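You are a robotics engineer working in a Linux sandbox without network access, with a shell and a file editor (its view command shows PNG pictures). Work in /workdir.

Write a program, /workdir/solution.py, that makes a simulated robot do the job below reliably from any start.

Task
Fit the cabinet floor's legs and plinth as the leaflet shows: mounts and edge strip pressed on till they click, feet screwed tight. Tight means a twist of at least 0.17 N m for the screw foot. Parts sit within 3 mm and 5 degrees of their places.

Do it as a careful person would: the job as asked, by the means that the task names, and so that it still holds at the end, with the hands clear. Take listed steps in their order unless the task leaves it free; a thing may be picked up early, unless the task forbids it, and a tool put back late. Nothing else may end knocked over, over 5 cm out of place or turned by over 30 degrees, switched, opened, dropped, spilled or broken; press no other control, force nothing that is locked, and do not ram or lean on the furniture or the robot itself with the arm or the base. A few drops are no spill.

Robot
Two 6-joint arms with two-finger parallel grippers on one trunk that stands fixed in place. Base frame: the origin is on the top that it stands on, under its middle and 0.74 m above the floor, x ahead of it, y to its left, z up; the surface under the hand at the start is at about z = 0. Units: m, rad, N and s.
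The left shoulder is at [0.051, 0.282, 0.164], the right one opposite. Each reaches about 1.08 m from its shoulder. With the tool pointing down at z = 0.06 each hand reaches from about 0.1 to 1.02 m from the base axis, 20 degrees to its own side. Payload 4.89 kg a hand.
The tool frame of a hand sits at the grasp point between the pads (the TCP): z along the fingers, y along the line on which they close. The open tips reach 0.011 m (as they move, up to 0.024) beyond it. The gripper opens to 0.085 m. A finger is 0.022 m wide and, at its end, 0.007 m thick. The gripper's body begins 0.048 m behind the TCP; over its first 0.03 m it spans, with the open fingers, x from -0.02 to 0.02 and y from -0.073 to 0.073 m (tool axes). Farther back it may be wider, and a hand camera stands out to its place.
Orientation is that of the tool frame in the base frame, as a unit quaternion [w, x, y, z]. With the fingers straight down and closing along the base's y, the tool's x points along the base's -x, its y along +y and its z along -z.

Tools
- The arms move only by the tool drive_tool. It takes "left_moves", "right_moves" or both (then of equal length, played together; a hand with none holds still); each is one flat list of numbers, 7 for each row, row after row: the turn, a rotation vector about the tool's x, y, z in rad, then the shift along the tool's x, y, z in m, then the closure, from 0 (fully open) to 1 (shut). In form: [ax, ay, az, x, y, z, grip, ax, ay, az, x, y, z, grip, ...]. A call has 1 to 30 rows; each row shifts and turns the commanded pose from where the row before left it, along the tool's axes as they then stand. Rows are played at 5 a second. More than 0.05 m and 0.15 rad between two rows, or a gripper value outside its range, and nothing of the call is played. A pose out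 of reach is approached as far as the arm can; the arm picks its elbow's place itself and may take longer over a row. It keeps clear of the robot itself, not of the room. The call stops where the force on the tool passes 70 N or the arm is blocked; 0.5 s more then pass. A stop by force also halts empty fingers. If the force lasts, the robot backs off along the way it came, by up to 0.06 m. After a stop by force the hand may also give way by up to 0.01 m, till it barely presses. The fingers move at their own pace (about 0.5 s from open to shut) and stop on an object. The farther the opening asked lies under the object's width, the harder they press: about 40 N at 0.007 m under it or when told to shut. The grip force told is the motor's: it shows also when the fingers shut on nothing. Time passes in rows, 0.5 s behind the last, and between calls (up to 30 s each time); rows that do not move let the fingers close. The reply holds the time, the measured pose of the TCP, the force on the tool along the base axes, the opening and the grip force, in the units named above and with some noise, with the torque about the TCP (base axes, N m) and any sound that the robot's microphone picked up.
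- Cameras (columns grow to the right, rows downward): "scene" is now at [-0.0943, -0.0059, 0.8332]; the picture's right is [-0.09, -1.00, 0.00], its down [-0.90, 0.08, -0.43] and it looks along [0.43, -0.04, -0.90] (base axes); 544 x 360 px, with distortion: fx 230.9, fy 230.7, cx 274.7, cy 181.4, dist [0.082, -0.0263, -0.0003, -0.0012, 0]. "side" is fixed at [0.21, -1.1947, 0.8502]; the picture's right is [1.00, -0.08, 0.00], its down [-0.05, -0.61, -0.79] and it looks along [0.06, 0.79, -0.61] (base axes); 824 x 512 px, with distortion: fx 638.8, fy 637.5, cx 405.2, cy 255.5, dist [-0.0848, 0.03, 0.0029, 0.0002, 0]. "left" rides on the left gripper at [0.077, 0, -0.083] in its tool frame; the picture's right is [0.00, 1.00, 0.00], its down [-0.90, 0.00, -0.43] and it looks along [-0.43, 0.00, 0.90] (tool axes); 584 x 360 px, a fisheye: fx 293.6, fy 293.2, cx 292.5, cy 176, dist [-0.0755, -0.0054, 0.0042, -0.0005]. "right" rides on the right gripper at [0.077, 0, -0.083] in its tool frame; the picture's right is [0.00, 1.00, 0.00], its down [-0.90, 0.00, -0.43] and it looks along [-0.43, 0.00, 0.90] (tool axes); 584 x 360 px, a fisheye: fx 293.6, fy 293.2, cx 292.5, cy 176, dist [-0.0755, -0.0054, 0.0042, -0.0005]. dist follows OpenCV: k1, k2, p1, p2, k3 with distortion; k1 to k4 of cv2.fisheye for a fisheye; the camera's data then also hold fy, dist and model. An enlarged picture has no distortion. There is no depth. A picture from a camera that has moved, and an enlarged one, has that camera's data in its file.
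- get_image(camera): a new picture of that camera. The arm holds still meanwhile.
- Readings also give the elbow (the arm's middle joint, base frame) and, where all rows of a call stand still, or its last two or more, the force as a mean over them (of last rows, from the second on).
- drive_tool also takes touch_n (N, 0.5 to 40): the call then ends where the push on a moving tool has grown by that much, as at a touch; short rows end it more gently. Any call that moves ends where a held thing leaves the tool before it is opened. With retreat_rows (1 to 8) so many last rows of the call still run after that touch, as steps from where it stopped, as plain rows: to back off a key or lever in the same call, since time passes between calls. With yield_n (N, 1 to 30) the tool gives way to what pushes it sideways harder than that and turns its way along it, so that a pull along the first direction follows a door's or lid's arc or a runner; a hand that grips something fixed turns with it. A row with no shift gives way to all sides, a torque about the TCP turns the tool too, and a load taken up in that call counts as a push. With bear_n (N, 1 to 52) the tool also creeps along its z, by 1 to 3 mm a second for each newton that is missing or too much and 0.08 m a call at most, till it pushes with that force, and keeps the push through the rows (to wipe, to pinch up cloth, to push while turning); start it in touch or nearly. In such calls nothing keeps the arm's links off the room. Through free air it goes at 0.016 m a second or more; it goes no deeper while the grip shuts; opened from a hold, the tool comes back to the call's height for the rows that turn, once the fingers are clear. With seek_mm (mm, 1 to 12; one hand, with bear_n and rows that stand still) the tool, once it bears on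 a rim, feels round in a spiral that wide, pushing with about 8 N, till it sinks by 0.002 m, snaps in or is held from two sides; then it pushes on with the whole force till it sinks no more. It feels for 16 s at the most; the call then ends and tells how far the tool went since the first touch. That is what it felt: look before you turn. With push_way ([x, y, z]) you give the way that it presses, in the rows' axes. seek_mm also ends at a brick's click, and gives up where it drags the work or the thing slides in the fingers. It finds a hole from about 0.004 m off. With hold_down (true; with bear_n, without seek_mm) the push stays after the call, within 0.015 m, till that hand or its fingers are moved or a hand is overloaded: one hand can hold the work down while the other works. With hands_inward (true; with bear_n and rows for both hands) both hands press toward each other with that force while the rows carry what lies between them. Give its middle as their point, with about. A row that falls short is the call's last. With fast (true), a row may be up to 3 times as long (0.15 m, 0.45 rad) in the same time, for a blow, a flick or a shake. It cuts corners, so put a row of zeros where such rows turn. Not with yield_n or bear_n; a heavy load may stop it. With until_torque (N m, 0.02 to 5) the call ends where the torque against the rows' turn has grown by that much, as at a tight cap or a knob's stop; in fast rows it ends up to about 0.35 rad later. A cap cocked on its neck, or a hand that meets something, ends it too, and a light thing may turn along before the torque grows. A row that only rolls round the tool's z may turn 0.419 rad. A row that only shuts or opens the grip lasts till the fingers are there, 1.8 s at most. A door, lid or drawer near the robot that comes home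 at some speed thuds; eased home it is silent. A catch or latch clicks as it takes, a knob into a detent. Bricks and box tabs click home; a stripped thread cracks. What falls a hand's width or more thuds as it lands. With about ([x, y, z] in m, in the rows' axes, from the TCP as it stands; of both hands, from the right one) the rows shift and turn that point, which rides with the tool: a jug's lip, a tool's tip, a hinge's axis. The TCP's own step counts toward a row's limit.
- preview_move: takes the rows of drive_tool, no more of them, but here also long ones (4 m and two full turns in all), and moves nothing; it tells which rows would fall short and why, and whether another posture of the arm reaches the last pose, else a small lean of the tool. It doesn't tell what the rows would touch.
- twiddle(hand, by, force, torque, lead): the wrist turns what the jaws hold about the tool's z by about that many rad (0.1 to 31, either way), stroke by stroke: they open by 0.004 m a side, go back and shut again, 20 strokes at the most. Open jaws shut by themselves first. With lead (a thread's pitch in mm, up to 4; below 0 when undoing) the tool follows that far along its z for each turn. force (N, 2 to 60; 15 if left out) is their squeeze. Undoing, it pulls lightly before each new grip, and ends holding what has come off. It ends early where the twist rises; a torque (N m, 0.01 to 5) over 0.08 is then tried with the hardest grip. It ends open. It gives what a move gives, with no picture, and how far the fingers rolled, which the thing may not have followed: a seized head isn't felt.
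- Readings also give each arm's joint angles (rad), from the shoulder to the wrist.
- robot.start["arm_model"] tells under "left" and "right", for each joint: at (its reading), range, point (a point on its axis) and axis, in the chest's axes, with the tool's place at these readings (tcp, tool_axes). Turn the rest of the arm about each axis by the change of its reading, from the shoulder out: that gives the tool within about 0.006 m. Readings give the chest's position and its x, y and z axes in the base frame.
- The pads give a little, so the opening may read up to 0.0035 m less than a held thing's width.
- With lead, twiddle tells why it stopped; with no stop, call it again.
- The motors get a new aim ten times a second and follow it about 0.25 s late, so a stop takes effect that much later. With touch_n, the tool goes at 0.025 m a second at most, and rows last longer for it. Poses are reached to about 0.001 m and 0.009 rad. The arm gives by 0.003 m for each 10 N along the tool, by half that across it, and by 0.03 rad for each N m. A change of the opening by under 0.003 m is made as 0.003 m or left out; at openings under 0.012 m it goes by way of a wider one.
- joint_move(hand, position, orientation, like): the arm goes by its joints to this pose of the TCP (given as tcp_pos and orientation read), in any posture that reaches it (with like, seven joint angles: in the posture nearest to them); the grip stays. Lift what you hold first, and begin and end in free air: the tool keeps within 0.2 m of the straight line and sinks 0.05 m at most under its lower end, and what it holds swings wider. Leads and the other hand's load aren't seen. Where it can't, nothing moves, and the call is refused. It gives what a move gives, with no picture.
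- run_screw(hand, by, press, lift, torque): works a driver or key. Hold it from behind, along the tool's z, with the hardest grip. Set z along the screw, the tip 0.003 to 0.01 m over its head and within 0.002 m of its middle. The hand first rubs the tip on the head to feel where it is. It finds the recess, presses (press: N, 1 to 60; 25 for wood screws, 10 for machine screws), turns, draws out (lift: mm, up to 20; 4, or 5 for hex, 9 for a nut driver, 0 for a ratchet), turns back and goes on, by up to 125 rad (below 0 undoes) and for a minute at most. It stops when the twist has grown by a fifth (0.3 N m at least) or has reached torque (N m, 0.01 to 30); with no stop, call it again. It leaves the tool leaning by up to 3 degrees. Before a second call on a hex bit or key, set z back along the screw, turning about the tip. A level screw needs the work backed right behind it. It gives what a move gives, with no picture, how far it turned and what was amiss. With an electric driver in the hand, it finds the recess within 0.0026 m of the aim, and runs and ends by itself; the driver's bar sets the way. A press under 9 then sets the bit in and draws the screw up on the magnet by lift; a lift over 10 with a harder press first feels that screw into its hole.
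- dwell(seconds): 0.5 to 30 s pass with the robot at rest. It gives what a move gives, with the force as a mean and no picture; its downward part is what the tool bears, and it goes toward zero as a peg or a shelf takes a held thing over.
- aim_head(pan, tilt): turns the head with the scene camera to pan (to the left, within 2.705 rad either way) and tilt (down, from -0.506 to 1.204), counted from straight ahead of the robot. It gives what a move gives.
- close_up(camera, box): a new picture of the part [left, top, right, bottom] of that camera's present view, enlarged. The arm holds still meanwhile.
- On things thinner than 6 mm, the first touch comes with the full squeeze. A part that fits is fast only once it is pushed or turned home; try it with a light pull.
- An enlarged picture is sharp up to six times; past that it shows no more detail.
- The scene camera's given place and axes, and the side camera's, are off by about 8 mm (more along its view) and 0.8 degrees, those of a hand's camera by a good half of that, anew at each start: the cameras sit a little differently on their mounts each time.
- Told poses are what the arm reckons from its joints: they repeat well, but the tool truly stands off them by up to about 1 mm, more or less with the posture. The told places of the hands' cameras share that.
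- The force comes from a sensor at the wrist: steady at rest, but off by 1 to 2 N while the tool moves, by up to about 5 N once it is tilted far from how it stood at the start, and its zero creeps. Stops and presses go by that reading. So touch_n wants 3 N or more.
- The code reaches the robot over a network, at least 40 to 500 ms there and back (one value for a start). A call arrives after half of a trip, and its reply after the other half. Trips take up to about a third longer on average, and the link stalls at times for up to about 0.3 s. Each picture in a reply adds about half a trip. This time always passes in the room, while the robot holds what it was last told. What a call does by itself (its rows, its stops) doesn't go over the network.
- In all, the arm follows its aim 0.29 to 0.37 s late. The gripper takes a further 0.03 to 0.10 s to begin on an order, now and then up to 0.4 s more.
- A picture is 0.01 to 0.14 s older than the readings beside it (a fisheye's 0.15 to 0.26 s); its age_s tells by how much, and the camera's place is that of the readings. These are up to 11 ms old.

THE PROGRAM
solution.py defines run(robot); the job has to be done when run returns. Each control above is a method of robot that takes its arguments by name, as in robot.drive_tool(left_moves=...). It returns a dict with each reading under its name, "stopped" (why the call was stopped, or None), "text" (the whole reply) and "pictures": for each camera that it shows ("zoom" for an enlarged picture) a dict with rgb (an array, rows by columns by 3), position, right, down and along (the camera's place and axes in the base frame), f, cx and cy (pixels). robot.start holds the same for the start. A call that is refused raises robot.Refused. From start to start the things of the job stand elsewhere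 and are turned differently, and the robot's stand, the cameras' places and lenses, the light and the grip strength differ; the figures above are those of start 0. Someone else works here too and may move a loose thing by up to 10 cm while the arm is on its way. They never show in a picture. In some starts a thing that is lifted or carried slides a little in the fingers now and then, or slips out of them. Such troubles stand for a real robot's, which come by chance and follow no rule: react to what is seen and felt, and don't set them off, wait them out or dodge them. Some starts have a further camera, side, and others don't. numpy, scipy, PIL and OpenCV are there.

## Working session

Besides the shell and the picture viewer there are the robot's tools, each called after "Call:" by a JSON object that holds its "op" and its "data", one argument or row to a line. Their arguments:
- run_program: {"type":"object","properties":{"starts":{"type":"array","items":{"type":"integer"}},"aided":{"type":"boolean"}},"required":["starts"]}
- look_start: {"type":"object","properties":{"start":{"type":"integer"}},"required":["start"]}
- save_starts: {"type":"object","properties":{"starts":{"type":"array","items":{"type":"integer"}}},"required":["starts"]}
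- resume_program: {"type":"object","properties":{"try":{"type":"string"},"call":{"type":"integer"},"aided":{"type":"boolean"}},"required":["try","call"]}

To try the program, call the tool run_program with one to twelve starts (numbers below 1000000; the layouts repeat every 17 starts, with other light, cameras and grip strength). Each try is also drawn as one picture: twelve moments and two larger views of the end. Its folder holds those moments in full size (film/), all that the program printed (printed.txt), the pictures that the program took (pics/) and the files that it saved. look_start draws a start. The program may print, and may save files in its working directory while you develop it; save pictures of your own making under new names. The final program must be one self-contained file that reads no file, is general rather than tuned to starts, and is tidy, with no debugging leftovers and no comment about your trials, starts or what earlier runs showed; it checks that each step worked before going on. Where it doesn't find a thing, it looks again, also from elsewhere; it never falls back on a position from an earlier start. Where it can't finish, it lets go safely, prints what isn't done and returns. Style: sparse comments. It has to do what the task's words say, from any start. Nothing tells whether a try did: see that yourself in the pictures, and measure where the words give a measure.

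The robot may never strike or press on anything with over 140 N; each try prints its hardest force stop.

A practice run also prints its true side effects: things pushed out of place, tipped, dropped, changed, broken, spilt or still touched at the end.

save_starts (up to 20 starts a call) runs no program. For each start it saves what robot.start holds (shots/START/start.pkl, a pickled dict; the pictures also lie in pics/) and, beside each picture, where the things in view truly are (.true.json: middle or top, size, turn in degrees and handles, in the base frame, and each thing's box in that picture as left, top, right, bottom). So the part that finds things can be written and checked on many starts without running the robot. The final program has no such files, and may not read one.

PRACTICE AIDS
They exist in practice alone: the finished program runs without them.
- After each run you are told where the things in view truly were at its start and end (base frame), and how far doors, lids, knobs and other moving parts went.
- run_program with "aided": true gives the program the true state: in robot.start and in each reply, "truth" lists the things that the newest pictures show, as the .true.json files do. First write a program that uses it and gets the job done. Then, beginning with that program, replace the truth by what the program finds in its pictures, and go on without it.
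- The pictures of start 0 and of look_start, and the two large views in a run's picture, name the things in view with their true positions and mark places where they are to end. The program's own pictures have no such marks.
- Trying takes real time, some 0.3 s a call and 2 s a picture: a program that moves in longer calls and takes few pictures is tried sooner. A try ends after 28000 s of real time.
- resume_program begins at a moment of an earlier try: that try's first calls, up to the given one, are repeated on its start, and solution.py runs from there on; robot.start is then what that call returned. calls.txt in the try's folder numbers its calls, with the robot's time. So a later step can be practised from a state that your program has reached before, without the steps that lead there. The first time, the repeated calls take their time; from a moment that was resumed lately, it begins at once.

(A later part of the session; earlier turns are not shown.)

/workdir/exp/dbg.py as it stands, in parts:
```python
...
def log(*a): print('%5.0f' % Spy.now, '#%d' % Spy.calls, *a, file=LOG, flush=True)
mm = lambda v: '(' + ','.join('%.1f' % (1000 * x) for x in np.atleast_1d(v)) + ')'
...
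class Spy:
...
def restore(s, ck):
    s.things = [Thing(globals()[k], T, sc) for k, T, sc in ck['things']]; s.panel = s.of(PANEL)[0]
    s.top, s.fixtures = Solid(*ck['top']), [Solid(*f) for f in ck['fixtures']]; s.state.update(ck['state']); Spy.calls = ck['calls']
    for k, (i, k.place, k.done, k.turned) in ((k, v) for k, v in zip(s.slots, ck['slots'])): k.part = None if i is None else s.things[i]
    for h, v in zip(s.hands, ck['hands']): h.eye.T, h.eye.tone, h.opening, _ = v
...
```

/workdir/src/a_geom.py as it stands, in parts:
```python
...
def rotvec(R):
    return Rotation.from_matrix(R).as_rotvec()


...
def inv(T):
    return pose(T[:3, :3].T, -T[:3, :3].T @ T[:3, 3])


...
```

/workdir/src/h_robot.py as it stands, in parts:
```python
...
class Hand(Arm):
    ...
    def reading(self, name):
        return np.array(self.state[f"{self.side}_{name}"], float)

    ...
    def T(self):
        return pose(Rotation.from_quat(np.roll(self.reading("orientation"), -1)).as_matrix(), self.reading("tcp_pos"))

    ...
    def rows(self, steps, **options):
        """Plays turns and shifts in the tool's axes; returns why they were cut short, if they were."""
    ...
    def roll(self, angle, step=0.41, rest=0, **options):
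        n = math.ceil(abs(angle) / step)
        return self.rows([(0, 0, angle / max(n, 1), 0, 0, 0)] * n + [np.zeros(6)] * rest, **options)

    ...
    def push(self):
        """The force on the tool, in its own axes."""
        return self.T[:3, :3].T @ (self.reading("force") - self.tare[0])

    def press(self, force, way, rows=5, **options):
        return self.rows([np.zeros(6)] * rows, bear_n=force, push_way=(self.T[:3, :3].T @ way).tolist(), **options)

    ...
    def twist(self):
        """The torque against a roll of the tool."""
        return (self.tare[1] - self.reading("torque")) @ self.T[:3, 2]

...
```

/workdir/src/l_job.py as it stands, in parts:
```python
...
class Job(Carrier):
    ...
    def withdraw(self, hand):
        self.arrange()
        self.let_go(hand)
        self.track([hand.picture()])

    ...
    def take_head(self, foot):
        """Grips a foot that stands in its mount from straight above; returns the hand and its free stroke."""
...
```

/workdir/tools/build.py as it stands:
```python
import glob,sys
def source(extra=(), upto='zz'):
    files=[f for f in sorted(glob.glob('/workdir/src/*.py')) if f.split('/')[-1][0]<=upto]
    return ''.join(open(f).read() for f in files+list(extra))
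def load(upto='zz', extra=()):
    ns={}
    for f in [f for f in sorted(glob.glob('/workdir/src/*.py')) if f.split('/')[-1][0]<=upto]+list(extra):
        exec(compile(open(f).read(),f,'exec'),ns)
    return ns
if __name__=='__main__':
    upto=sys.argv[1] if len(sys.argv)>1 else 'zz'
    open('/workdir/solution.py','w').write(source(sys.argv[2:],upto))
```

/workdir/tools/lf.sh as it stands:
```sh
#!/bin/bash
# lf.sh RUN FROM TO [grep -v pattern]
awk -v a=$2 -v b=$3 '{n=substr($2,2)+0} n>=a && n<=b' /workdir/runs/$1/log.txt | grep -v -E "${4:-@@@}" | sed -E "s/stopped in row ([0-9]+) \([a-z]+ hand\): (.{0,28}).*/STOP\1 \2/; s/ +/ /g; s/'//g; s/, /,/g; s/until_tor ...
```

View /workdir/runs/028_start9/film.png

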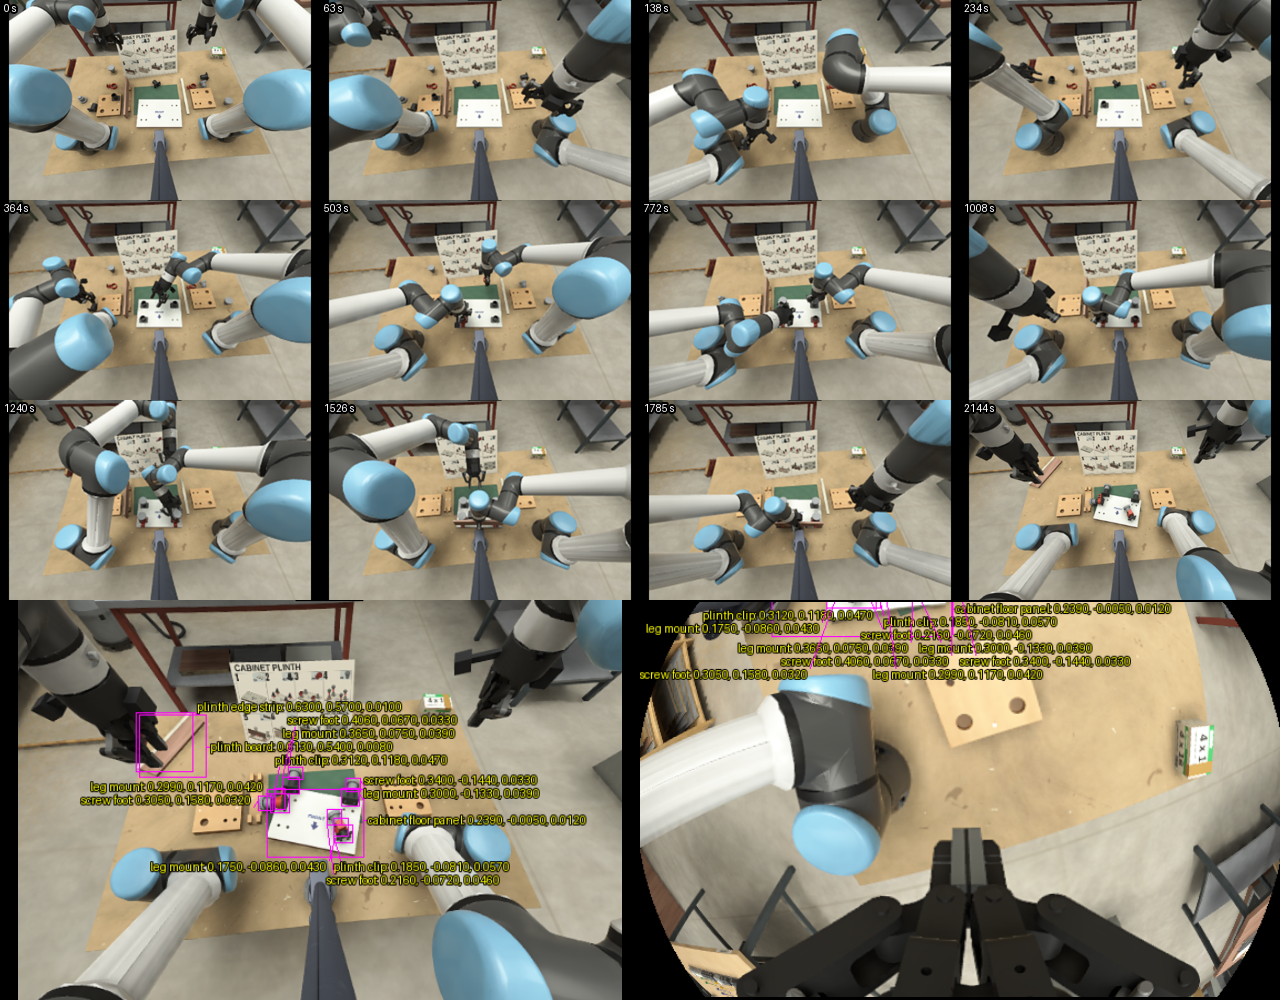

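```bash
cd /workdir && for r in 0 1; do echo == $r; grep -E "HEARD|=====" runs/028_start$r/log.txt | sed -E "s/ +/ /g; s/'//g; s/until_torque: 0.16//; s/ q5 [-0-9.]+//; s/, /,/g" | cut -c1-150 | tail -n +9; done; W=140 tools/lf.sh 028_start0 394 411 "follow"; W=140 tools/lf.sh 028_start0 609 626 "follow"
```

```text
== 0
 493 #210 fill ======== clip True home 4 
 541 #231 fill ======== clip True home 4 
 636 #268 r {bear_n: 4,yield_n: 2,} 21 p (383.3,-25.9,112.0) F [2.1,-1.4,3.0] T [0.17,-0.05,0.05] gap 0.0512 HEARD pop 
 642 #271 r {} 1 p (382.3,-26.3,110.2) F [-0.1,-0.4,-0.3] T [0.03,0.01,-0.03] gap 0.0636 HEARD snap 
 668 #283 fill ======== foot True home 4 [3.0s]
 735 #317 r {bear_n: 4,yield_n: 2,} 24 p (174.7,2.0,120.9) F [0.2,-0.3,3.4] T [0.08,0.03,0.03] gap 0.0516 HEARD pop 
 736 #318 r {} 1 p (174.9,2.1,119.8) F [0.3,-0.2,0.0] T [0.02,0.02,-0.01] gap 0.064 HEARD snap 
 792 #339 fill ======== foot True home 4 [3.4s]
 876 #372 l {bear_n: 4,yield_n: 2,} 24 p (369.4,-129.4,116.3) F [-0.5,0.9,4.0] T [-0.04,-0.17,0.06] gap 0.0512 HEARD pop 
 881 #375 l {} 1 p (368.2,-128.5,116.3) F [-0.2,-0.4,-0.8] T [0.07,-0.04,0.02] gap 0.0636 HEARD snap 
 892 #378 l {bear_n: 4,yield_n: 2,} 21 p (369.6,-129.0,114.8) F [-0.1,0.1,3.9] T [0.13,-0.1,0.06] gap 0.0508 HEARD pop 
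 923 #393 fill ======== foot True home 3 [2.5s]
 1107 #480 r {} 1 p (159.2,-100.6,123.2) F [-0.3,-0.9,2.4] T [-0.03,0.0,0.0] gap 0.0512 HEARD pop 
 1115 #482 r {} 1 p (159.4,-100.9,118.2) F [0.6,-0.7,0.0] T [0.07,0.08,0.01] gap 0.0636 HEARD snap 
 1126 #485 r {bear_n: 4,yield_n: 2,} 24 p (160.9,-101.4,115.1) F [-0.8,0.5,0.9] T [-0.07,0.0,0.02] gap 0.0512 HEARD pop 
 1128 #486 r {} 1 p (160.6,-101.3,114.2) F [0.7,-0.1,0.1] T [-0.03,0.1,-0.02] gap 0.0636 HEARD snap 
 1173 #505 fill ======== foot True home 3 [2.5s]
 1389 #609 fill ======== board True home 3 
 1421 #624 r {bear_n: 24,yield_n: 1} 8 p (367.4,-129.3,134.7) F [0.4,-2.4,24.6] T [-0.05,0.11,-0.02] gap 0.0 HEARD snap 
 1514 #669 r {bear_n: 32,yield_n: 2} 8 p (259.8,-156.8,120.8) F [-1.2,-2.5,30.9] T [0.07,0.18,0.01] gap 0.0184 HEARD snap 
 1545 #687 fill ======== strip True home 5 
== 1
 455 #213 fill ======== clip True home 4 
 489 #233 fill ======== clip True home 4 
 545 #261 r {bear_n: 4,yield_n: 2,} 24 p (344.0,-143.4,120.1) F [0.4,1.3,3.6] T [-0.13,0.06,0.04] gap 0.0513 HEARD pop 
 548 #263 r {} 1 p (344.0,-143.4,120.1) F [0.3,0.5,0.5] T [-0.08,0.04,0.0] gap 0.0645 HEARD snap 
 600 #286 fill ======== foot True home 4 [2.5s]
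 656 #319 r {bear_n: 4,yield_n: 2,} 24 p (138.7,-94.8,121.1) F [-0.1,0.9,3.2] T [-0.1,-0.02,0.02] gap 0.0513 HEARD pop 
 657 #320 r {} 1 p (138.4,-94.9,119.8) F [-0.2,0.7,0.6] T [-0.09,-0.03,0.0] gap 0.0636 HEARD snap 
 707 #342 fill ======== foot True home 4 [2.6s]
 775 #377 r {bear_n: 4,yield_n: 2,} 24 p (318.4,-245.0,115.9) F [-0.4,0.6,3.5] T [-0.15,-0.04,0.04] gap 0.0513 HEARD pop 
 778 #379 r {} 1 p (318.3,-245.0,115.9) F [-0.1,0.9,0.6] T [-0.14,-0.04,0.0] gap 0.0645 HEARD snap 
 788 #382 r {bear_n: 4,yield_n: 2,} 21 p (319.0,-244.6,113.4) F [1.6,0.0,2.2] T [-0.16,-0.14,0.01] gap 0.0513 HEARD pop 
 795 #386 r {} 1 p (319.4,-244.8,112.9) F [0.3,0.8,0.1] T [-0.1,0.03,-0.01] gap 0.0636 HEARD snap 
 816 #397 fill ======== foot True home 4 [2.4s]
 941 #458 l {bear_n: 4,yield_n: 2,} 24 p (114.8,-195.9,121.0) F [-0.1,-0.8,3.4] T [0.23,-0.05,0.04] gap 0.0508 HEARD pop 
 993 #481 fill ======== foot True home 3 [3.9s]
 1179 #583 fill ======== board True home 3 
 1194 #591 l {bear_n: 2,yield_n: 1} 8 p (113.1,-194.3,133.2) F [0.1,0.0,2.1] T [0.1,-0.02,0.0] gap 0.0 HEARD snap 
 1309 #655 l {bear_n: 32,yield_n: 2} 8 p (205.1,-264.4,122.5) F [-1.4,0.3,31.3] T [0.32,0.03,0.05] gap 0.0187 HEARD snap 
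 1335 #672 fill ======== strip True home 5 
 930 #397 l {touch_n: 4} 5 p (369.1,-128.7,136.2) F [-0.4,-0.4,0.6] T [0.08,-0.04,0.03] gap 0.0 STOP5 the force on the tool change
 932 #398 l {bear_n: 12,yield_n: 1} 8 p (369.2,-128.8,135.9) F [-1.2,-0.6,12.7] T [0.04,0.01,0.03] gap 0.0 
 935 #399 l {bear_n: 24,yield_n: 1} 8 p (368.5,-128.6,134.7) F [1.1,-1.3,24.1] T [0.09,-0.08,0.02] gap 0.0 
 938 #400 l {bear_n: 36,yield_n: 1} 8 p (368.4,-128.6,134.6) F [1.5,0.2,35.4] T [0.12,-0.07,0.01] gap 0.0 
 940 #401 l {bear_n: 2,yield_n: 1} 8 p (367.6,-127.5,135.0) F [-1.0,-0.5,1.8] T [0.09,-0.07,0.02] gap 0.0 
 942 #402 press_home home 3 
 949 #406 l {touch_n: 4} 5 p (382.6,-25.6,135.1) F [0.0,-0.1,0.8] T [-0.01,-0.04,0.02] gap 0.0 STOP5 the force on the tool change
 952 #407 l {bear_n: 12,yield_n: 1} 8 p (382.4,-25.7,134.9) F [0.2,-0.8,14.1] T [-0.01,-0.02,0.03] gap 0.0 
 954 #408 l {bear_n: 24,yield_n: 1} 8 p (382.3,-25.6,134.9) F [0.1,-1.6,24.5] T [0.06,-0.04,0.03] gap 0.0 
 957 #409 l {bear_n: 36,yield_n: 1} 8 p (382.4,-25.7,134.8) F [0.8,-0.5,35.7] T [0.1,-0.05,0.03] gap 0.0 
 960 #410 l {bear_n: 2,yield_n: 1} 8 p (381.6,-24.7,135.0) F [-0.4,-2.4,1.6] T [0.03,0.01,0.0] gap 0.0 
 962 #411 press_home home 3 
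 1389 #609 fill ======== board True home 3 
 1396 #613 r {touch_n: 4} 5 p (160.1,-101.2,134.6) F [0.4,0.1,1.4] T [-0.03,0.03,0.02] gap 0.0 STOP4 the force on the tool change
 1399 #614 r {bear_n: 12,yield_n: 1} 8 p (159.4,-101.4,134.3) F [0.1,-0.2,12.7] T [-0.03,0.03,0.03] gap 0.0 
 1402 #615 r {bear_n: 24,yield_n: 1} 8 p (157.1,-101.4,133.2) F [-3.5,-0.1,23.1] T [0.09,-0.08,0.01] gap 0.0 
 1404 #616 r {bear_n: 36,yield_n: 1} 8 p (156.6,-101.5,132.9) F [-0.4,0.1,36.1] T [0.05,0.09,-0.01] gap 0.0 
 1407 #617 r {bear_n: 2,yield_n: 1} 8 p (157.2,-102.5,134.9) F [1.3,1.0,2.9] T [0.06,0.02,-0.02] gap 0.0 
 1409 #618 press_home home 3 
 1416 #622 r {touch_n: 4} 5 p (367.1,-131.3,136.4) F [0.0,0.4,1.8] T [0.05,0.08,-0.04] gap 0.0 STOP5 the force on the tool change
 1419 #623 r {bear_n: 12,yield_n: 1} 8 p (367.2,-130.9,135.6) F [0.8,0.2,12.9] T [0.02,0.08,0.0] gap 0.0 
 1421 #624 r {bear_n: 24,yield_n: 1} 8 p (367.4,-129.3,134.7) F [0.4,-2.4,24.6] T [-0.05,0.11,-0.02] gap 0.0 HEARD snap 
 1424 #625 r {bear_n: 2,yield_n: 1} 8 p (367.0,-129.8,135.0) F [1.0,0.5,2.6] T [0.03,0.11,0.0] gap 0.0 
 1426 #626 press_home home 4 
```

```bash
cd /workdir && cat tools/runs.py | head -30; cat > exp/q1.py <<'E'
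import sys; sys.path.insert(0,'tools')
import pickle, numpy as np
def replies(run):
    f=open(f'runs/{run}/replies.pkl','rb'); out=[]
    while True:
        try: out.append(pickle.load(f))
        except EOFError: return out
run,x,y,a,b=sys.argv[1],float(sys.argv[2]),float(sys.argv[3]),int(sys.argv[4]),int(sys.argv[5])
R=replies(run); last=None
for i,r in enumerate(R):
    if i==0 or not a<=i<=b: continue
    name,kw,o=r
    if o.get('heard'): print(i,'HEARD',o['heard'])
    if kw.get('touch_n')==4:
        s='left' if 'left_moves' in kw else 'right'; p=np.array(o[s+'_tcp_pos'])*1000
        if np.hypot(p[0]-x,p[1]-y)<15: print(i,'touch',p)
    tr=o.get('truth') or []
    L=[(t['name'][:9],np.round(np.array(t['centre'])*1000,1).tolist(),t['yaw'],t['tilt']) for t in tr if ('mount' in t['name'] or 'foot' in t['name']) and np.hypot(t['centre'][0]*1000-x,t['centre'][1]*1000-y)<15]
    if len(L)==2 and L!=last: print(i,L); last=L
E
python exp/q1.py 028_start0 369 -130 360 640
```

```text
import glob,re
def pic_of(run,call):
    calls=[int(l.split()[0]) for l in open(f'/workdir/runs/{run}/calls.txt') if 'get_image' in l or 'close_up' in l]
    pics=sorted((f for f in glob.glob(f'/workdir/runs/{run}/pics/*.png') if not f.split('/')[-1].startswith('000')),key=lambda f:int(re.findall(r'(\d+)_[a-z]+.png',f)[0]))
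    return pics[max(k for k,c in enumerate(calls) if c<=call)]
import pickle
def replies(run):
    f=open(f'/workdir/runs/{run}/replies.pkl','rb'); out=[('start',{},pickle.load(f))]
    while True:
        try: out.append(pickle.load(f))
        except EOFError: return out
def tr(r,*names): return ' '.join('%s(%d,%d,%d y%d t%d)'%(t['name'].split()[1][:2],*[round(1000*v) for v in t['centre']],t['yaw'],t['tilt']) for t in r.get('truth') or [] if any(n in t['name'] for n in names))
360 [('screw foo', [369.0, -129.0, 95.0], -49.0, 0), ('leg mount', [369.0, -129.0, 41.0], 172.0, 0)]
368 [('screw foo', [369.0, -129.0, 92.0], -23.0, 0), ('leg mount', [369.0, -129.0, 41.0], 172.0, 0)]
372 HEARD pop
372 [('screw foo', [369.0, -130.0, 88.0], -3.0, 1), ('leg mount', [369.0, -129.0, 41.0], 171.0, 1)]
373 [('screw foo', [369.0, -130.0, 88.0], -3.0, 1), ('leg mount', [369.0, -129.0, 41.0], 171.0, 0)]
374 [('screw foo', [370.0, -129.0, 88.0], -3.0, 0), ('leg mount', [369.0, -129.0, 41.0], 171.0, 0)]
375 HEARD snap
375 [('screw foo', [369.0, -129.0, 88.0], -3.0, 0), ('leg mount', [369.0, -129.0, 41.0], 172.0, 0)]
377 [('screw foo', [369.0, -129.0, 88.0], -3.0, 0), ('leg mount', [369.0, -129.0, 41.0], 171.0, 0)]
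378 HEARD pop
378 [('screw foo', [370.0, -129.0, 86.0], 57.0, 1), ('leg mount', [369.0, -129.0, 42.0], 171.0, 1)]
379 [('screw foo', [370.0, -130.0, 85.0], 18.0, 0), ('leg mount', [369.0, -129.0, 42.0], 171.0, 0)]
380 [('screw foo', [369.0, -130.0, 85.0], 18.0, 0), ('leg mount', [369.0, -129.0, 42.0], 171.0, 0)]
381 [('screw foo', [369.0, -129.0, 85.0], 18.0, 0), ('leg mount', [369.0, -129.0, 42.0], 171.0, 0)]
385 [('screw foo', [369.0, -129.0, 85.0], -33.0, 0), ('leg mount', [369.0, -129.0, 42.0], 173.0, 0)]
386 [('screw foo', [369.0, -130.0, 84.0], -35.0, 0), ('leg mount', [369.0, -129.0, 42.0], 171.0, 0)]
387 [('screw foo', [369.0, -129.0, 84.0], -37.0, 0), ('leg mount', [369.0, -129.0, 42.0], 171.0, 0)]
388 [('screw foo', [369.0, -129.0, 84.0], -40.0, 0), ('leg mount', [369.0, -129.0, 42.0], 171.0, 0)]
389 [('screw foo', [369.0, -129.0, 84.0], -42.0, 0), ('leg mount', [369.0, -129.0, 42.0], 171.0, 0)]
391 [('screw foo', [369.0, -129.0, 85.0], -42.0, 0), ('leg mount', [369.0, -129.0, 42.0], 171.0, 0)]
397 touch [ 369.1 -128.7  136.2]
397 [('screw foo', [369.0, -129.0, 84.0], -42.0, 0), ('leg mount', [369.0, -129.0, 42.0], 171.0, 0)]
398 [('screw foo', [369.0, -129.0, 84.0], -41.0, 0), ('leg mount', [369.0, -129.0, 42.0], 171.0, 0)]
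399 [('screw foo', [369.0, -130.0, 83.0], -41.0, 0), ('leg mount', [369.0, -130.0, 41.0], 171.0, 0)]
401 [('screw foo', [369.0, -129.0, 83.0], -41.0, 0), ('leg mount', [369.0, -129.0, 41.0], 171.0, 0)]
417 [('screw foo', [367.0, -129.0, 87.0], -41.0, 1), ('leg mount', [368.0, -129.0, 44.0], 171.0, 1)]
418 [('screw foo', [366.0, -129.0, 88.0], -41.0, 2), ('leg mount', [368.0, -129.0, 45.0], 171.0, 2)]
419 [('screw foo', [369.0, -129.0, 83.0], -41.0, 0), ('leg mount', [369.0, -129.0, 41.0], 171.0, 0)]
424 touch [ 368.5 -129.7  134.8]
444 [('screw foo', [366.0, -129.0, 87.0], -41.0, 1), ('leg mount', [368.0, -129.0, 45.0], 171.0, 1)]
445 [('screw foo', [366.0, -129.0, 88.0], -41.0, 2), ('leg mount', [367.0, -129.0, 45.0], 171.0, 2)]
446 [('screw foo', [368.0, -129.0, 83.0], -41.0, 0), ('leg mount', [368.0, -129.0, 41.0], 171.0, 0)]
480 HEARD pop
482 HEARD snap
485 HEARD pop
486 HEARD snap
488 [('screw foo', [369.0, -130.0, 83.0], -41.0, 0), ('leg mount', [369.0, -130.0, 41.0], 172.0, 0)]
501 [('screw foo', [369.0, -130.0, 83.0], -41.0, 0), ('leg mount', [369.0, -130.0, 41.0], 171.0, 0)]
511 [('screw foo', [366.0, -130.0, 87.0], -41.0, 2), ('leg mount', [368.0, -130.0, 45.0], 171.0, 2)]
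512 [('screw foo', [366.0, -130.0, 88.0], -41.0, 2), ('leg mount', [368.0, -130.0, 45.0], 171.0, 2)]
513 [('screw foo', [368.0, -130.0, 84.0], -41.0, 0), ('leg mount', [369.0, -130.0, 41.0], 171.0, 0)]
514 [('screw foo', [369.0, -130.0, 83.0], -41.0, 0), ('leg mount', [369.0, -130.0, 41.0], 171.0, 0)]
520 [('screw foo', [367.0, -130.0, 86.0], -41.0, 1), ('leg mount', [368.0, -130.0, 43.0], 171.0, 1)]
521 [('screw foo', [366.0, -130.0, 88.0], -41.0, 2), ('leg mount', [368.0, -130.0, 45.0], 171.0, 2)]
522 [('screw foo', [369.0, -130.0, 83.0], -41.0, 0), ('leg mount', [369.0, -130.0, 41.0], 171.0, 0)]
527 touch [ 367.7 -128.2  134.9]
547 [('screw foo', [366.0, -130.0, 87.0], -41.0, 2), ('leg mount', [368.0, -130.0, 45.0], 171.0, 2)]
548 [('screw foo', [366.0, -130.0, 88.0], -41.0, 2), ('leg mount', [368.0, -130.0, 45.0], 171.0, 2)]
549 [('screw foo', [369.0, -130.0, 83.0], -41.0, 0), ('leg mount', [369.0, -130.0, 41.0], 171.0, 0)]
555 [('screw foo', [369.0, -130.0, 84.0], -41.0, 0), ('leg mount', [369.0, -130.0, 41.0], 171.0, 0)]
556 [('screw foo', [367.0, -130.0, 86.0], -41.0, 1), ('leg mount', [368.0, -130.0, 43.0], 171.0, 1)]
557 [('screw foo', [366.0, -130.0, 88.0], -41.0, 2), ('leg mount', [368.0, -130.0, 45.0], 171.0, 2)]
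558 [('screw foo', [369.0, -130.0, 83.0], -41.0, 0), ('leg mount', [369.0, -130.0, 41.0], 171.0, 0)]
563 touch [ 367.5 -129.4  134.7]
598 [('screw foo', [369.0, -132.0, 85.0], -40.0, 1), ('leg mount', [369.0, -131.0, 42.0], 172.0, 1)]
599 [('screw foo', [368.0, -132.0, 85.0], -40.0, 2), ('leg mount', [369.0, -131.0, 42.0], 172.0, 2)]
600 [('screw foo', [369.0, -132.0, 85.0], -41.0, 2), ('leg mount', [369.0, -131.0, 42.0], 172.0, 2)]
601 [('screw foo', [369.0, -132.0, 85.0], -40.0, 2), ('leg mount', [369.0, -131.0, 42.0], 172.0, 2)]
604 [('screw foo', [368.0, -132.0, 85.0], -40.0, 2), ('leg mount', [369.0, -131.0, 42.0], 172.0, 2)]
607 [('screw foo', [369.0, -130.0, 85.0], -41.0, 0), ('leg mount', [369.0, -130.0, 42.0], 172.0, 0)]
608 [('screw foo', [369.0, -131.0, 85.0], -41.0, 1), ('leg mount', [369.0, -130.0, 42.0], 172.0, 1)]
614 [('screw foo', [368.0, -131.0, 86.0], -41.0, 1), ('leg mount', [369.0, -130.0, 43.0], 172.0, 1)]
615 [('screw foo', [366.0, -131.0, 89.0], -41.0, 2), ('leg mount', [368.0, -131.0, 46.0], 172.0, 2)]
616 [('screw foo', [366.0, -132.0, 89.0], -41.0, 2), ('leg mount', [368.0, -131.0, 47.0], 172.0, 2)]
617 [('screw foo', [369.0, -132.0, 85.0], -41.0, 2), ('leg mount', [369.0, -131.0, 42.0], 172.0, 2)]
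622 touch [ 367.1 -131.3  136.4]
622 [('screw foo', [369.0, -132.0, 85.0], -41.0, 1), ('leg mount', [369.0, -131.0, 42.0], 172.0, 1)]
623 [('screw foo', [369.0, -131.0, 84.0], -41.0, 1), ('leg mount', [369.0, -130.0, 42.0], 172.0, 1)]
624 HEARD snap
624 [('screw foo', [369.0, -130.0, 83.0], -41.0, 0), ('leg mount', [369.0, -130.0, 41.0], 172.0, 0)]
```

```bash
cd /workdir && cat > exp/q1.py <<'E'
import sys; sys.path.insert(0,'tools')
import pickle, numpy as np
from runs import replies
run,x,y,a,b=sys.argv[1],float(sys.argv[2]),float(sys.argv[3]),int(sys.argv[4]),int(sys.argv[5])
R=replies(run); last=None
for i,(name,kw,o) in enumerate(R):
    if i==0 or not a<=i<=b: continue
    tr=o.get('truth') or []
    P=[t for t in tr if 'panel' in t['name']]
    M=[t for t in tr if 'mount' in t['name'] and np.hypot(t['centre'][0]*1000-x,t['centre'][1]*1000-y)<15]
    s=''
    if P and M: s='z%d yaw%d t%d | pan y%d t%d'%(M[0]['centre'][2]*1000+.5,(M[0]['yaw']-P[0]['yaw']+90)%180-90,M[0]['tilt'],P[0]['yaw'],P[0]['tilt'])
    if o.get('heard') or (s and s!=last and not P[0]['tilt']>1): print(i,s,o.get('heard') or '',end=' ;; '); last=s or last
print()
E
python exp/q1.py 028_start9 271 88 260 460;echo; python exp/q1.py 028_start9 253 -121 330 460; echo; python exp/q1.py 028_start1 114 -197 440 600; python - <<'E'
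import sys; sys.path.insert(0,'/workdir/tools')
from runs import replies
R=replies('028_start1'); print([t for t in R[460][2]['truth'] if 'mount' in t['name']][0]); print(R[458][2]['text'])
E
```

```text
260 z42 yaw0 t1 | pan y-95 t1  ;; 274 z42 yaw0 t2 | pan y-95 t1  ;; 275 z41 yaw-1 t1 | pan y-95 t1 pop ;; 276 z42 yaw-1 t1 | pan y-95 t1 snap ;; 279 z42 yaw-1 t1 | pan y-95 t0 pop ;; 281 z43 yaw0 t1 | pan y-95 t1  ;; 284 z42 yaw-1 t2 | pan y-95 t0  ;; 286 z42 yaw0 t2 | pan y-95 t0  ;; 287 z43 yaw0 t1 | pan y-95 t1  ;; 289 z43 yaw1 t1 | pan y-95 t1  ;; 290 z42 yaw1 t1 | pan y-95 t0  ;; 291 z42 yaw-1 t1 | pan y-95 t0  ;; 296 z43 yaw0 t1 | pan y-95 t1  ;; 302 z42 yaw0 t1 | pan y-95 t0  ;; 304 z41 yaw0 t0 | pan y-95 t0  ;; 306 z42 yaw0 t1 | pan y-95 t0  ;; 307 z43 yaw-1 t1 | pan y-95 t1  ;; 310 z42 yaw0 t1 | pan y-95 t0  ;; 311 z42 yaw0 t0 | pan y-95 t0  ;; 312 z41 yaw0 t0 | pan y-95 t0  ;; 314 z42 yaw0 t1 | pan y-95 t0  ;; 315 z43 yaw0 t1 | pan y-95 t1  ;; 341 z43 yaw0 t1 | pan y-95 t1 pop ;; 342 z42 yaw0 t0 | pan y-95 t0  ;; 344 z43 yaw0 t1 | pan y-95 t1  ;; 345 z43 yaw0 t1 | pan y-95 t1 snap ;; 348 z42 yaw0 t1 | pan y-95 t1  ;; 349 z42 yaw0 t0 | pan y-95 t0  ;; 351 z43 yaw0 t1 | pan y-95 t1  ;; 354 z42 yaw0 t0 | pan y-95 t0 pop ;; 358 z43 yaw0 t1 | pan y-95 t1  ;; 361 z42 yaw0 t0 | pan y-95 t0  ;; 366 z43 yaw0 t1 | pan y-95 t1  ;; 373 z42 yaw0 t0 | pan y-95 t0  ;; 377 z43 yaw0 t1 | pan y-95 t1  ;; 381 z42 yaw0 t1 | pan y-95 t0  ;; 383 z41 yaw0 t0 | pan y-95 t0  ;; 386 z42 yaw0 t1 | pan y-95 t1  ;; 390 z41 yaw0 t1 | pan y-95 t1  ;; 391 z41 yaw0 t0 | pan y-95 t0  ;; 395 z42 yaw0 t1 | pan y-95 t1  ;; 399 z42 yaw0 t1 | pan y-95 t0  ;; 401 z41 yaw0 t0 | pan y-95 t0  ;; 403 z42 yaw0 t1 | pan y-95 t0  ;; 404 z43 yaw0 t1 | pan y-95 t1  ;; 433 z43 yaw0 t2 | pan y-95 t1  ;; 435 z43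 yaw0 t1 | pan y-95 t1  ;; 437 z43 yaw0 t2 | pan y-95 t1  ;; 438 z43 yaw0 t1 | pan y-95 t1  ;; 441 z43 yaw0 t2 | pan y-95 t1 pop ;; 443 z43 yaw0 t1 | pan y-95 t1  ;; 445 z43 yaw0 t1 | pan y-95 t1 snap ;; 

330 z42 yaw0 t1 | pan y-95 t1  ;; 341 z41 yaw0 t1 | pan y-95 t1 pop ;; 342 z41 yaw-1 t1 | pan y-95 t0  ;; 344 z41 yaw-1 t1 | pan y-95 t1  ;; 345 z42 yaw-1 t1 | pan y-95 t1 snap ;; 347 z41 yaw-1 t1 | pan y-95 t1  ;; 349 z41 yaw-1 t0 | pan y-95 t0  ;; 351 z42 yaw-1 t1 | pan y-95 t1  ;; 353 z41 yaw-1 t1 | pan y-95 t1  ;; 354 z43 yaw-1 t3 | pan y-95 t0 pop ;; 355 z42 yaw-1 t2 | pan y-95 t0  ;; 357 z43 yaw-1 t2 | pan y-95 t0  ;; 358 z43 yaw0 t1 | pan y-95 t1  ;; 361 z42 yaw0 t0 | pan y-95 t0  ;; 362 z42 yaw-1 t0 | pan y-95 t0  ;; 366 z43 yaw-1 t1 | pan y-95 t1  ;; 372 z43 yaw0 t1 | pan y-95 t1  ;; 373 z42 yaw0 t1 | pan y-95 t0  ;; 374 z41 yaw0 t0 | pan y-95 t0  ;; 376 z42 yaw0 t1 | pan y-95 t0  ;; 377 z43 yaw0 t1 | pan y-95 t1  ;; 381 z42 yaw0 t0 | pan y-95 t0  ;; 386 z43 yaw0 t1 | pan y-95 t1  ;; 390 z42 yaw0 t1 | pan y-95 t1  ;; 391 z41 yaw0 t1 | pan y-95 t0  ;; 392 z41 yaw0 t0 | pan y-95 t0  ;; 394 z41 yaw0 t1 | pan y-95 t0  ;; 395 z42 yaw0 t1 | pan y-95 t1  ;; 399 z41 yaw0 t0 | pan y-95 t0  ;; 404 z42 yaw0 t1 | pan y-95 t1  ;; 431 z41 yaw0 t1 | pan y-95 t1  ;; 433 z42 yaw0 t1 | pan y-95 t1  ;; 441 z42 yaw0 t1 | pan y-95 t1 pop ;; 445 z42 yaw0 t1 | pan y-95 t1 snap ;; 

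440 z41 yaw0 t0 | pan y-13 t0  ;; 458 z40 yaw-1 t0 | pan y-13 t1 pop ;; 459 z42 yaw-1 t0 | pan y-13 t0  ;; 462 z40 yaw-1 t0 | pan y-13 t1  ;; 463 z42 yaw-1 t0 | pan y-13 t0  ;; 466 z40 yaw-1 t1 | pan y-13 t1  ;; 467 z40 yaw-1 t0 | pan y-13 t1  ;; 468 z40 yaw-1 t1 | pan y-13 t1  ;; 469 z42 yaw-1 t0 | pan y-13 t0  ;; 472 z40 yaw1 t1 | pan y-13 t1  ;; 473 z40 yaw-1 t1 | pan y-13 t1  ;; 475 z40 yaw-2 t1 | pan y-13 t1  ;; 478 z40 yaw-1 t1 | pan y-13 t1  ;; 479 z42 yaw-1 t0 | pan y-13 t0  ;; 485 z40 yaw-1 t0 | pan y-13 t1  ;; 487 z39 yaw-1 t1 | pan y-13 t1  ;; 490 z41 yaw-1 t0 | pan y-13 t0  ;; 495 z39 yaw-1 t1 | pan y-13 t1  ;; 499 z41 yaw-1 t0 | pan y-13 t0  ;; 521 z40 yaw-1 t0 | pan y-13 t1  ;; 523 z39 yaw-1 t1 | pan y-13 t1  ;; 526 z41 yaw-1 t0 | pan y-13 t0  ;; 530 z40 yaw-1 t0 | pan y-13 t0  ;; 531 z39 yaw-1 t1 | pan y-13 t1  ;; 535 z41 yaw-1 t0 | pan y-13 t0  ;; 573 z41 yaw0 t0 | pan y-13 t0  ;; 575 z42 yaw0 t2 | pan y-13 t0  ;; 581 z42 yaw0 t0 | pan y-13 t0  ;; 582 z42 yaw0 t1 | pan y-13 t0  ;; 587 z40 yaw-1 t1 | pan y-13 t1  ;; 589 z39 yaw-1 t1 | pan y-13 t1  ;; 591 z39 yaw0 t1 | pan y-13 t1 snap ;; 592 z40 yaw0 t0 | pan y-13 t0  ;; 
{'name': 'leg mount', 'centre': [0.139, -0.095, 0.04], 'size': [0.058, 0.042, 0.061], 'yaw': -14.0, 'tilt': 0, 'foot_top_z': [0.01, 0.071]}
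time: 941.2
left_tcp_pos: [0.1148, -0.1959, 0.121]
left_orientation: [0.001, 0.856, -0.517, -0.002]
left_force: [-0.1, -0.8, 3.4]
left_torque: [0.23, -0.05, 0.04]
left_finger_gap: 0.0508
left_grip_force: 39.1
left_joint angles: [1.262, 0.393, 0.0, 1.695, 2.087, 1.567, -2.967]
left_elbow: [0.103, 0.2629, 0.5571]
right_tcp_pos: [-0.0047, -0.2176, 0.4415]
right_orientation: [0.001, -0.493, 0.87, 0.003]
right_force: [0.4, 1.1, 0.0]
right_torque: [-0.16, 0.05, -0.02]
right_finger_gap: 0.0616
right_grip_force: 0.0
right_joint angles: [1.194, -0.709, 0.0, 1.756, 1.052, 1.569, 0.162]
right_elbow: [-0.0482, -0.6752, 0.4869]
left joints allow a turn about the tool's z of: [0.0, -5.934]
chest position: [0.0001, 0.0001, 0.164]
chest axes: [[1.0, 0.0, 0.0], [0.0, 1.0, 0.0], [0.0, 0.0, 1.0]]
head pan, tilt: [-0.311, 1.121]
heard: pop
```

```bash
cd /workdir && cat exp/e_pop.py | head -40; ls runs/028_start0/ck_*; sed -n '388,395p' runs/028_start0/calls.txt | cut -c1-150; W=150 tools/lf.sh 028_start0 360 393 follow
```

```text
def show(job, hand, tag):
    hand.picture()
    log(tag, ' '.join('%s(%d,%d,%d t%d)' % (t['name'].split()[1][:2], *[round(1000 * v) for v in t['centre']], t['tilt']) for t in Spy.truth if any(k in t['name'] for k in ('clip', 'board', 'panel', 'mount', 'strip'))), 'home', job.state['home'])
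N = [0]
def start_thread(s, hand, slot):
    N[0] += 1
    if N[0] in (1, 3):
        s.lower(hand, slot, 0.0138, 4); hand.rows([np.zeros(6)] * 2); h = s.height(hand, slot)
        hand.grip(0.058, 3); log('dropped in from', mm(h), 'home', s.state['home']); hand.hold = hand.hold @ shift(x=0.002)
        return h < 0.0148
    if N[0] == 2:
        s.lower(hand, slot, 0.0145, 4); hand.press(15, -Z); log('pressed in', mm(s.height(hand, slot))); hand.relax()
        return s.height(hand, slot) < 0.0142
    return s.lower(hand, slot, 0.009, 4) < 0.0142
Job.start_thread = start_thread
def stroke(self, hand, slot, angle):
    fast = float(np.clip(17.0 - slot.turned, 0, max(angle, 0)))
    for part, step in (fast, 0.25), (angle - fast, 0.08):
        if part > 0.05:
            before = hand.q[5]
            opt = {1: dict(bear_n=4, yield_n=2), 2: dict(bear_n=12), 3: dict(bear_n=20), 4: dict(bear_n=4)}[min(N[0], 4)]
            try: stopped = hand.roll(part, step, until_torque=0.16, **opt)
            except hand.robot.Refused as e:
                log('refused', e); stopped = hand.roll(part, step, until_torque=0.16, bear_n=8)
            slot.turned += hand.sign * (before - hand.q[5])
            if stopped and self.tighten(hand):
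                return True
    hand.relax()
    return False
Job.stroke = stroke
_w = Job.withdraw
def withdraw(s, hand):
    _w(s, hand); show(s, hand, 'after')
Job.withdraw = withdraw
runs/028_start0/ck_135.pkl
runs/028_start0/ck_189.pkl
runs/028_start0/ck_210.pkl
runs/028_start0/ck_231.pkl
runs/028_start0/ck_283.pkl
runs/028_start0/ck_339.pkl
runs/028_start0/ck_447.pkl
runs/028_start0/ck_577.pkl
runs/028_start0/ck_650.pkl
runs/028_start0/ck_68.pkl
runs/028_start0/ck_691.pkl
runs/028_start0/ck_96.pkl
388 914.9 s drive_tool
389 916.7 s drive_tool
390 918.8 s drive_tool
391 920.5 s drive_tool
392 922.7 s drive_tool
393 923.1 s get_image
394 925.1 s drive_tool
395 925.5 s get_image
 854 #366 l {touch_n: 6} 13 p (368.6,-129.0,124.0) F [-0.5,-0.7,-0.3] T [0.11,-0.09,0.03] gap 0.066 
 862 #368 l {bear_n: 4,yield_n: 2,} 24 p (368.6,-129.2,120.9) F [-0.2,-0.5,2.3] T [0.08,-0.11,0.06] gap 0.0512 
 862 #368 stroke False turned 5.8 
 876 #372 l {bear_n: 4,yield_n: 2,} 24 p (369.4,-129.4,116.3) F [-0.5,0.9,4.0] T [-0.04,-0.17,0.06] gap 0.0512 HEARD pop 
 879 #374 stroke False turned 11.8 
 881 #375 l {} 1 p (368.2,-128.5,116.3) F [-0.2,-0.4,-0.8] T [0.07,-0.04,0.02] gap 0.0636 HEARD snap 
 892 #378 l {bear_n: 4,yield_n: 2,} 21 p (369.6,-129.0,114.8) F [-0.1,0.1,3.9] T [0.13,-0.1,0.06] gap 0.0508 HEARD pop 
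 894 #379 l {bear_n: 10,yield_n: 2,} 9 p (368.9,-128.9,114.3) F [-1.4,0.6,8.6] T [0.22,-0.12,0.06] gap 0.0508 
 898 #381 stroke False turned 17.7 
 909 #385 l {bear_n: 10,yield_n: 2,} 30 p (368.8,-128.7,113.4) F [-0.3,-1.5,0.5] T [0.13,-0.02,-0.1] gap 0.0512 STOP13 the torque grew by the amoun
 911 #386 l {bear_n: 10} 4 p (369.0,-128.9,113.3) F [-0.2,0.8,8.7] T [0.14,-0.09,0.05] gap 0.0512 
 913 #387 l {bear_n: 10} 4 p (369.3,-128.9,113.3) F [-2.4,1.7,11.6] T [0.03,0.02,0.24] gap 0.0512 
 915 #388 l {bear_n: 10} 4 p (369.3,-128.9,113.3) F [-2.1,0.7,9.7] T [0.12,-0.03,0.27] gap 0.0512 
 917 #389 l {bear_n: 10} 4 p (369.1,-128.8,113.3) F [-0.6,0.6,10.0] T [0.17,-0.01,0.3] gap 0.0512 
 917 #389 stroke True turned 18.6 
 919 #390 l {bear_n: 2,yield_n: 2} 5 p (369.1,-128.8,113.4) F [-0.4,-0.3,3.1] T [0.05,-0.06,0.06] gap 0.0512 
 923 #393 fill ======== foot True home 3 [2.5s]
```

```bash
cd /workdir && cat > exp/e_snap.py <<'E'

def run(robot):
    global FIRST
    now = robot.start; robot = Spy(robot)
    ck = pickle.load(open('/workdir/runs/028_start0/ck_447.pkl', 'rb')); FIRST = robot.start = ck['start']
    s = Job(robot); restore(s, ck); s.state['home'] = 3
    s.state.update(robot.dwell(seconds=0.5)); s.hands[0].opening = s.hands[0].gap; s.hands[1].opening = s.hands[1].gap
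    try: experiment(s)
    except Exception: log(traceback.format_exc())
def note(s, hand, tag, T0):
    d = inv(T0) @ hand.T
    tr = [t for t in s.state.get('truth') or [] if 'mount' in t['name'] and np.linalg.norm(np.array(t['centre'][:2]) - hand.T[:2, 3]) < 0.02]
    log('>', tag, 'dp', mm(hand.T[:3, 3] - T0[:3, 3]), 'dr', np.round(np.degrees(rotvec(hand.T[:3, :3] @ T0[:3, :3].T)), 1), 'F', np.round(hand.reading('force') - hand.tare[0], 1), 'T', np.round(hand.reading('torque') - hand.tare[1], 2),
        [(round(1000 * t['centre'][2]), t['yaw'], t['tilt']) for t in tr], 'home', s.state['home'], s.state.get('heard') or '')
    s.state['heard'] = None
def step(hand, v, **k): hand.rows([(0, 0, 0, *(hand.T[:3, :3].T @ v))] + [np.zeros(6)] * 3, **k)
def experiment(s):
    slot = min(s.feet, key=lambda k: np.linalg.norm((s.panel.T @ k.place)[:2, 3] - (0.369, -0.129)))
    hand, arc = s.take_head(slot.part)
    hand.roll(0.01, rest=2); hand.roll(-0.01, rest=2)
    T0 = hand.T; note(s, hand, 'gripped', T0)
    for f in 12, 24: hand.press(f, -Z, 8, yield_n=1); note(s, hand, 'press %d' % f, T0)
    for k in range(8):
        hand.roll(-0.006, rest=3, bear_n=24); note(s, hand, 'back', T0)
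        if s.state['home'] == 4 or hand.twist() < -0.12: break
    hand.press(2, -Z, 8, yield_n=1); note(s, hand, 'eased', T0)
    for k in range(14):
        step(hand, 0.0006 * Z); note(s, hand, 'pull', T0)
        if s.state['home'] < 4 and k > 1: break
    for k in range(18):
        step(hand, -0.0006 * Z); note(s, hand, 'push', T0)
        if hand.push()[2] < -22: break
    hand.press(2, -Z, 8, yield_n=1); note(s, hand, 'eased', T0)
    for way in s.panel.T[:3, 1], s.panel.T[:3, 0]:
        for k in range(5): step(hand, 0.0004 * way); note(s, hand, 'side', T0)
        for k in range(5): step(hand, -0.0004 * way); note(s, hand, 'return', T0)
    s.withdraw(hand); note(s, hand, 'end', T0)
E
python tools/build.py zz exp/dbg.py exp/e_snap.py
```

```text
(no output)
```

Call:
{"op": "resume_program", "data": {
  "try": "028_start0",
  "call": 393,
  "aided": true
}}

```text
start 0: the program ran to its end; ended at 1031 s after 56 calls; force stops 0; side effects: none; picture: runs/029_start0/film.png
truly, at the start (base frame, m): cabinet floor panel middle [0.275, -0.049, 0.012], turned -8.0 degrees; plinth clip middle [0.429, 0.306, 0.015], turned -164.0 degrees; plinth clip middle [0.437, -0.383, 0.015], turned -164.0 degrees; plinth board middle [0.34, 0.16, 0.047], turned 0.0 degrees; leg mount middle [0.503, 0.247, 0.02], turned -124.0 degrees; screw foot middle [0.469, 0.4, 0.028], turned 24.0 degrees; leg mount middle [0.172, -0.38, 0.02], turned -93.0 degrees; screw foot middle [0.369, -0.521, 0.028], turned 119.0 degrees; leg mount middle [0.226, 0.416, 0.02], turned -164.0 degrees; screw foot middle [0.329, 0.388, 0.028], turned 80.0 degrees; leg mount middle [0.399, -0.238, 0.032], turned 7.0 degrees; screw foot middle [0.223, -0.479, 0.028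], turned 49.0 degrees; plinth edge strip middle [0.272, -0.261, 0.008], turned -170.0 degrees; leaflet middle [0.638, -0.111, 0.133], turned -95.0 degrees; taped screw carton middle [0.71, -0.6, 0.03], turned -98.0 degrees
truly, at the end (base frame, m): cabinet floor panel middle [0.272, -0.063, 0.012], turned -8.0 degrees; plinth clip middle [0.367, -0.143, 0.041], turned -9.0 degrees; plinth clip middle [0.16, -0.114, 0.041], turned -8.0 degrees; plinth board middle [0.34, 0.16, 0.047], turned 0.0 degrees; leg mount middle [0.383, -0.026, 0.041], turned 171.0 degrees; screw foot middle [0.369, -0.129, 0.083], turned -41.0 degrees; leg mount middle [0.161, -0.1, 0.041], turned 172.0 degrees; screw foot middle [0.383, -0.026, 0.083], turned -166.0 degrees; leg mount middle [0.175, 0.003, 0.041], turned 171.0 degrees; screw foot middle [0.175, 0.003, 0.083], turned 74.0 degrees; leg mount middle [0.369, -0.129, 0.041], turned 171.0 degrees; screw foot middle [0.223, -0.479, 0.028], turned 49.0 degrees; plinth edge strip middle [0.272, -0.261, 0.007], turned -170.0 degrees; leaflet middle [0.638, -0.111, 0.133], turned -95.0 degrees
```

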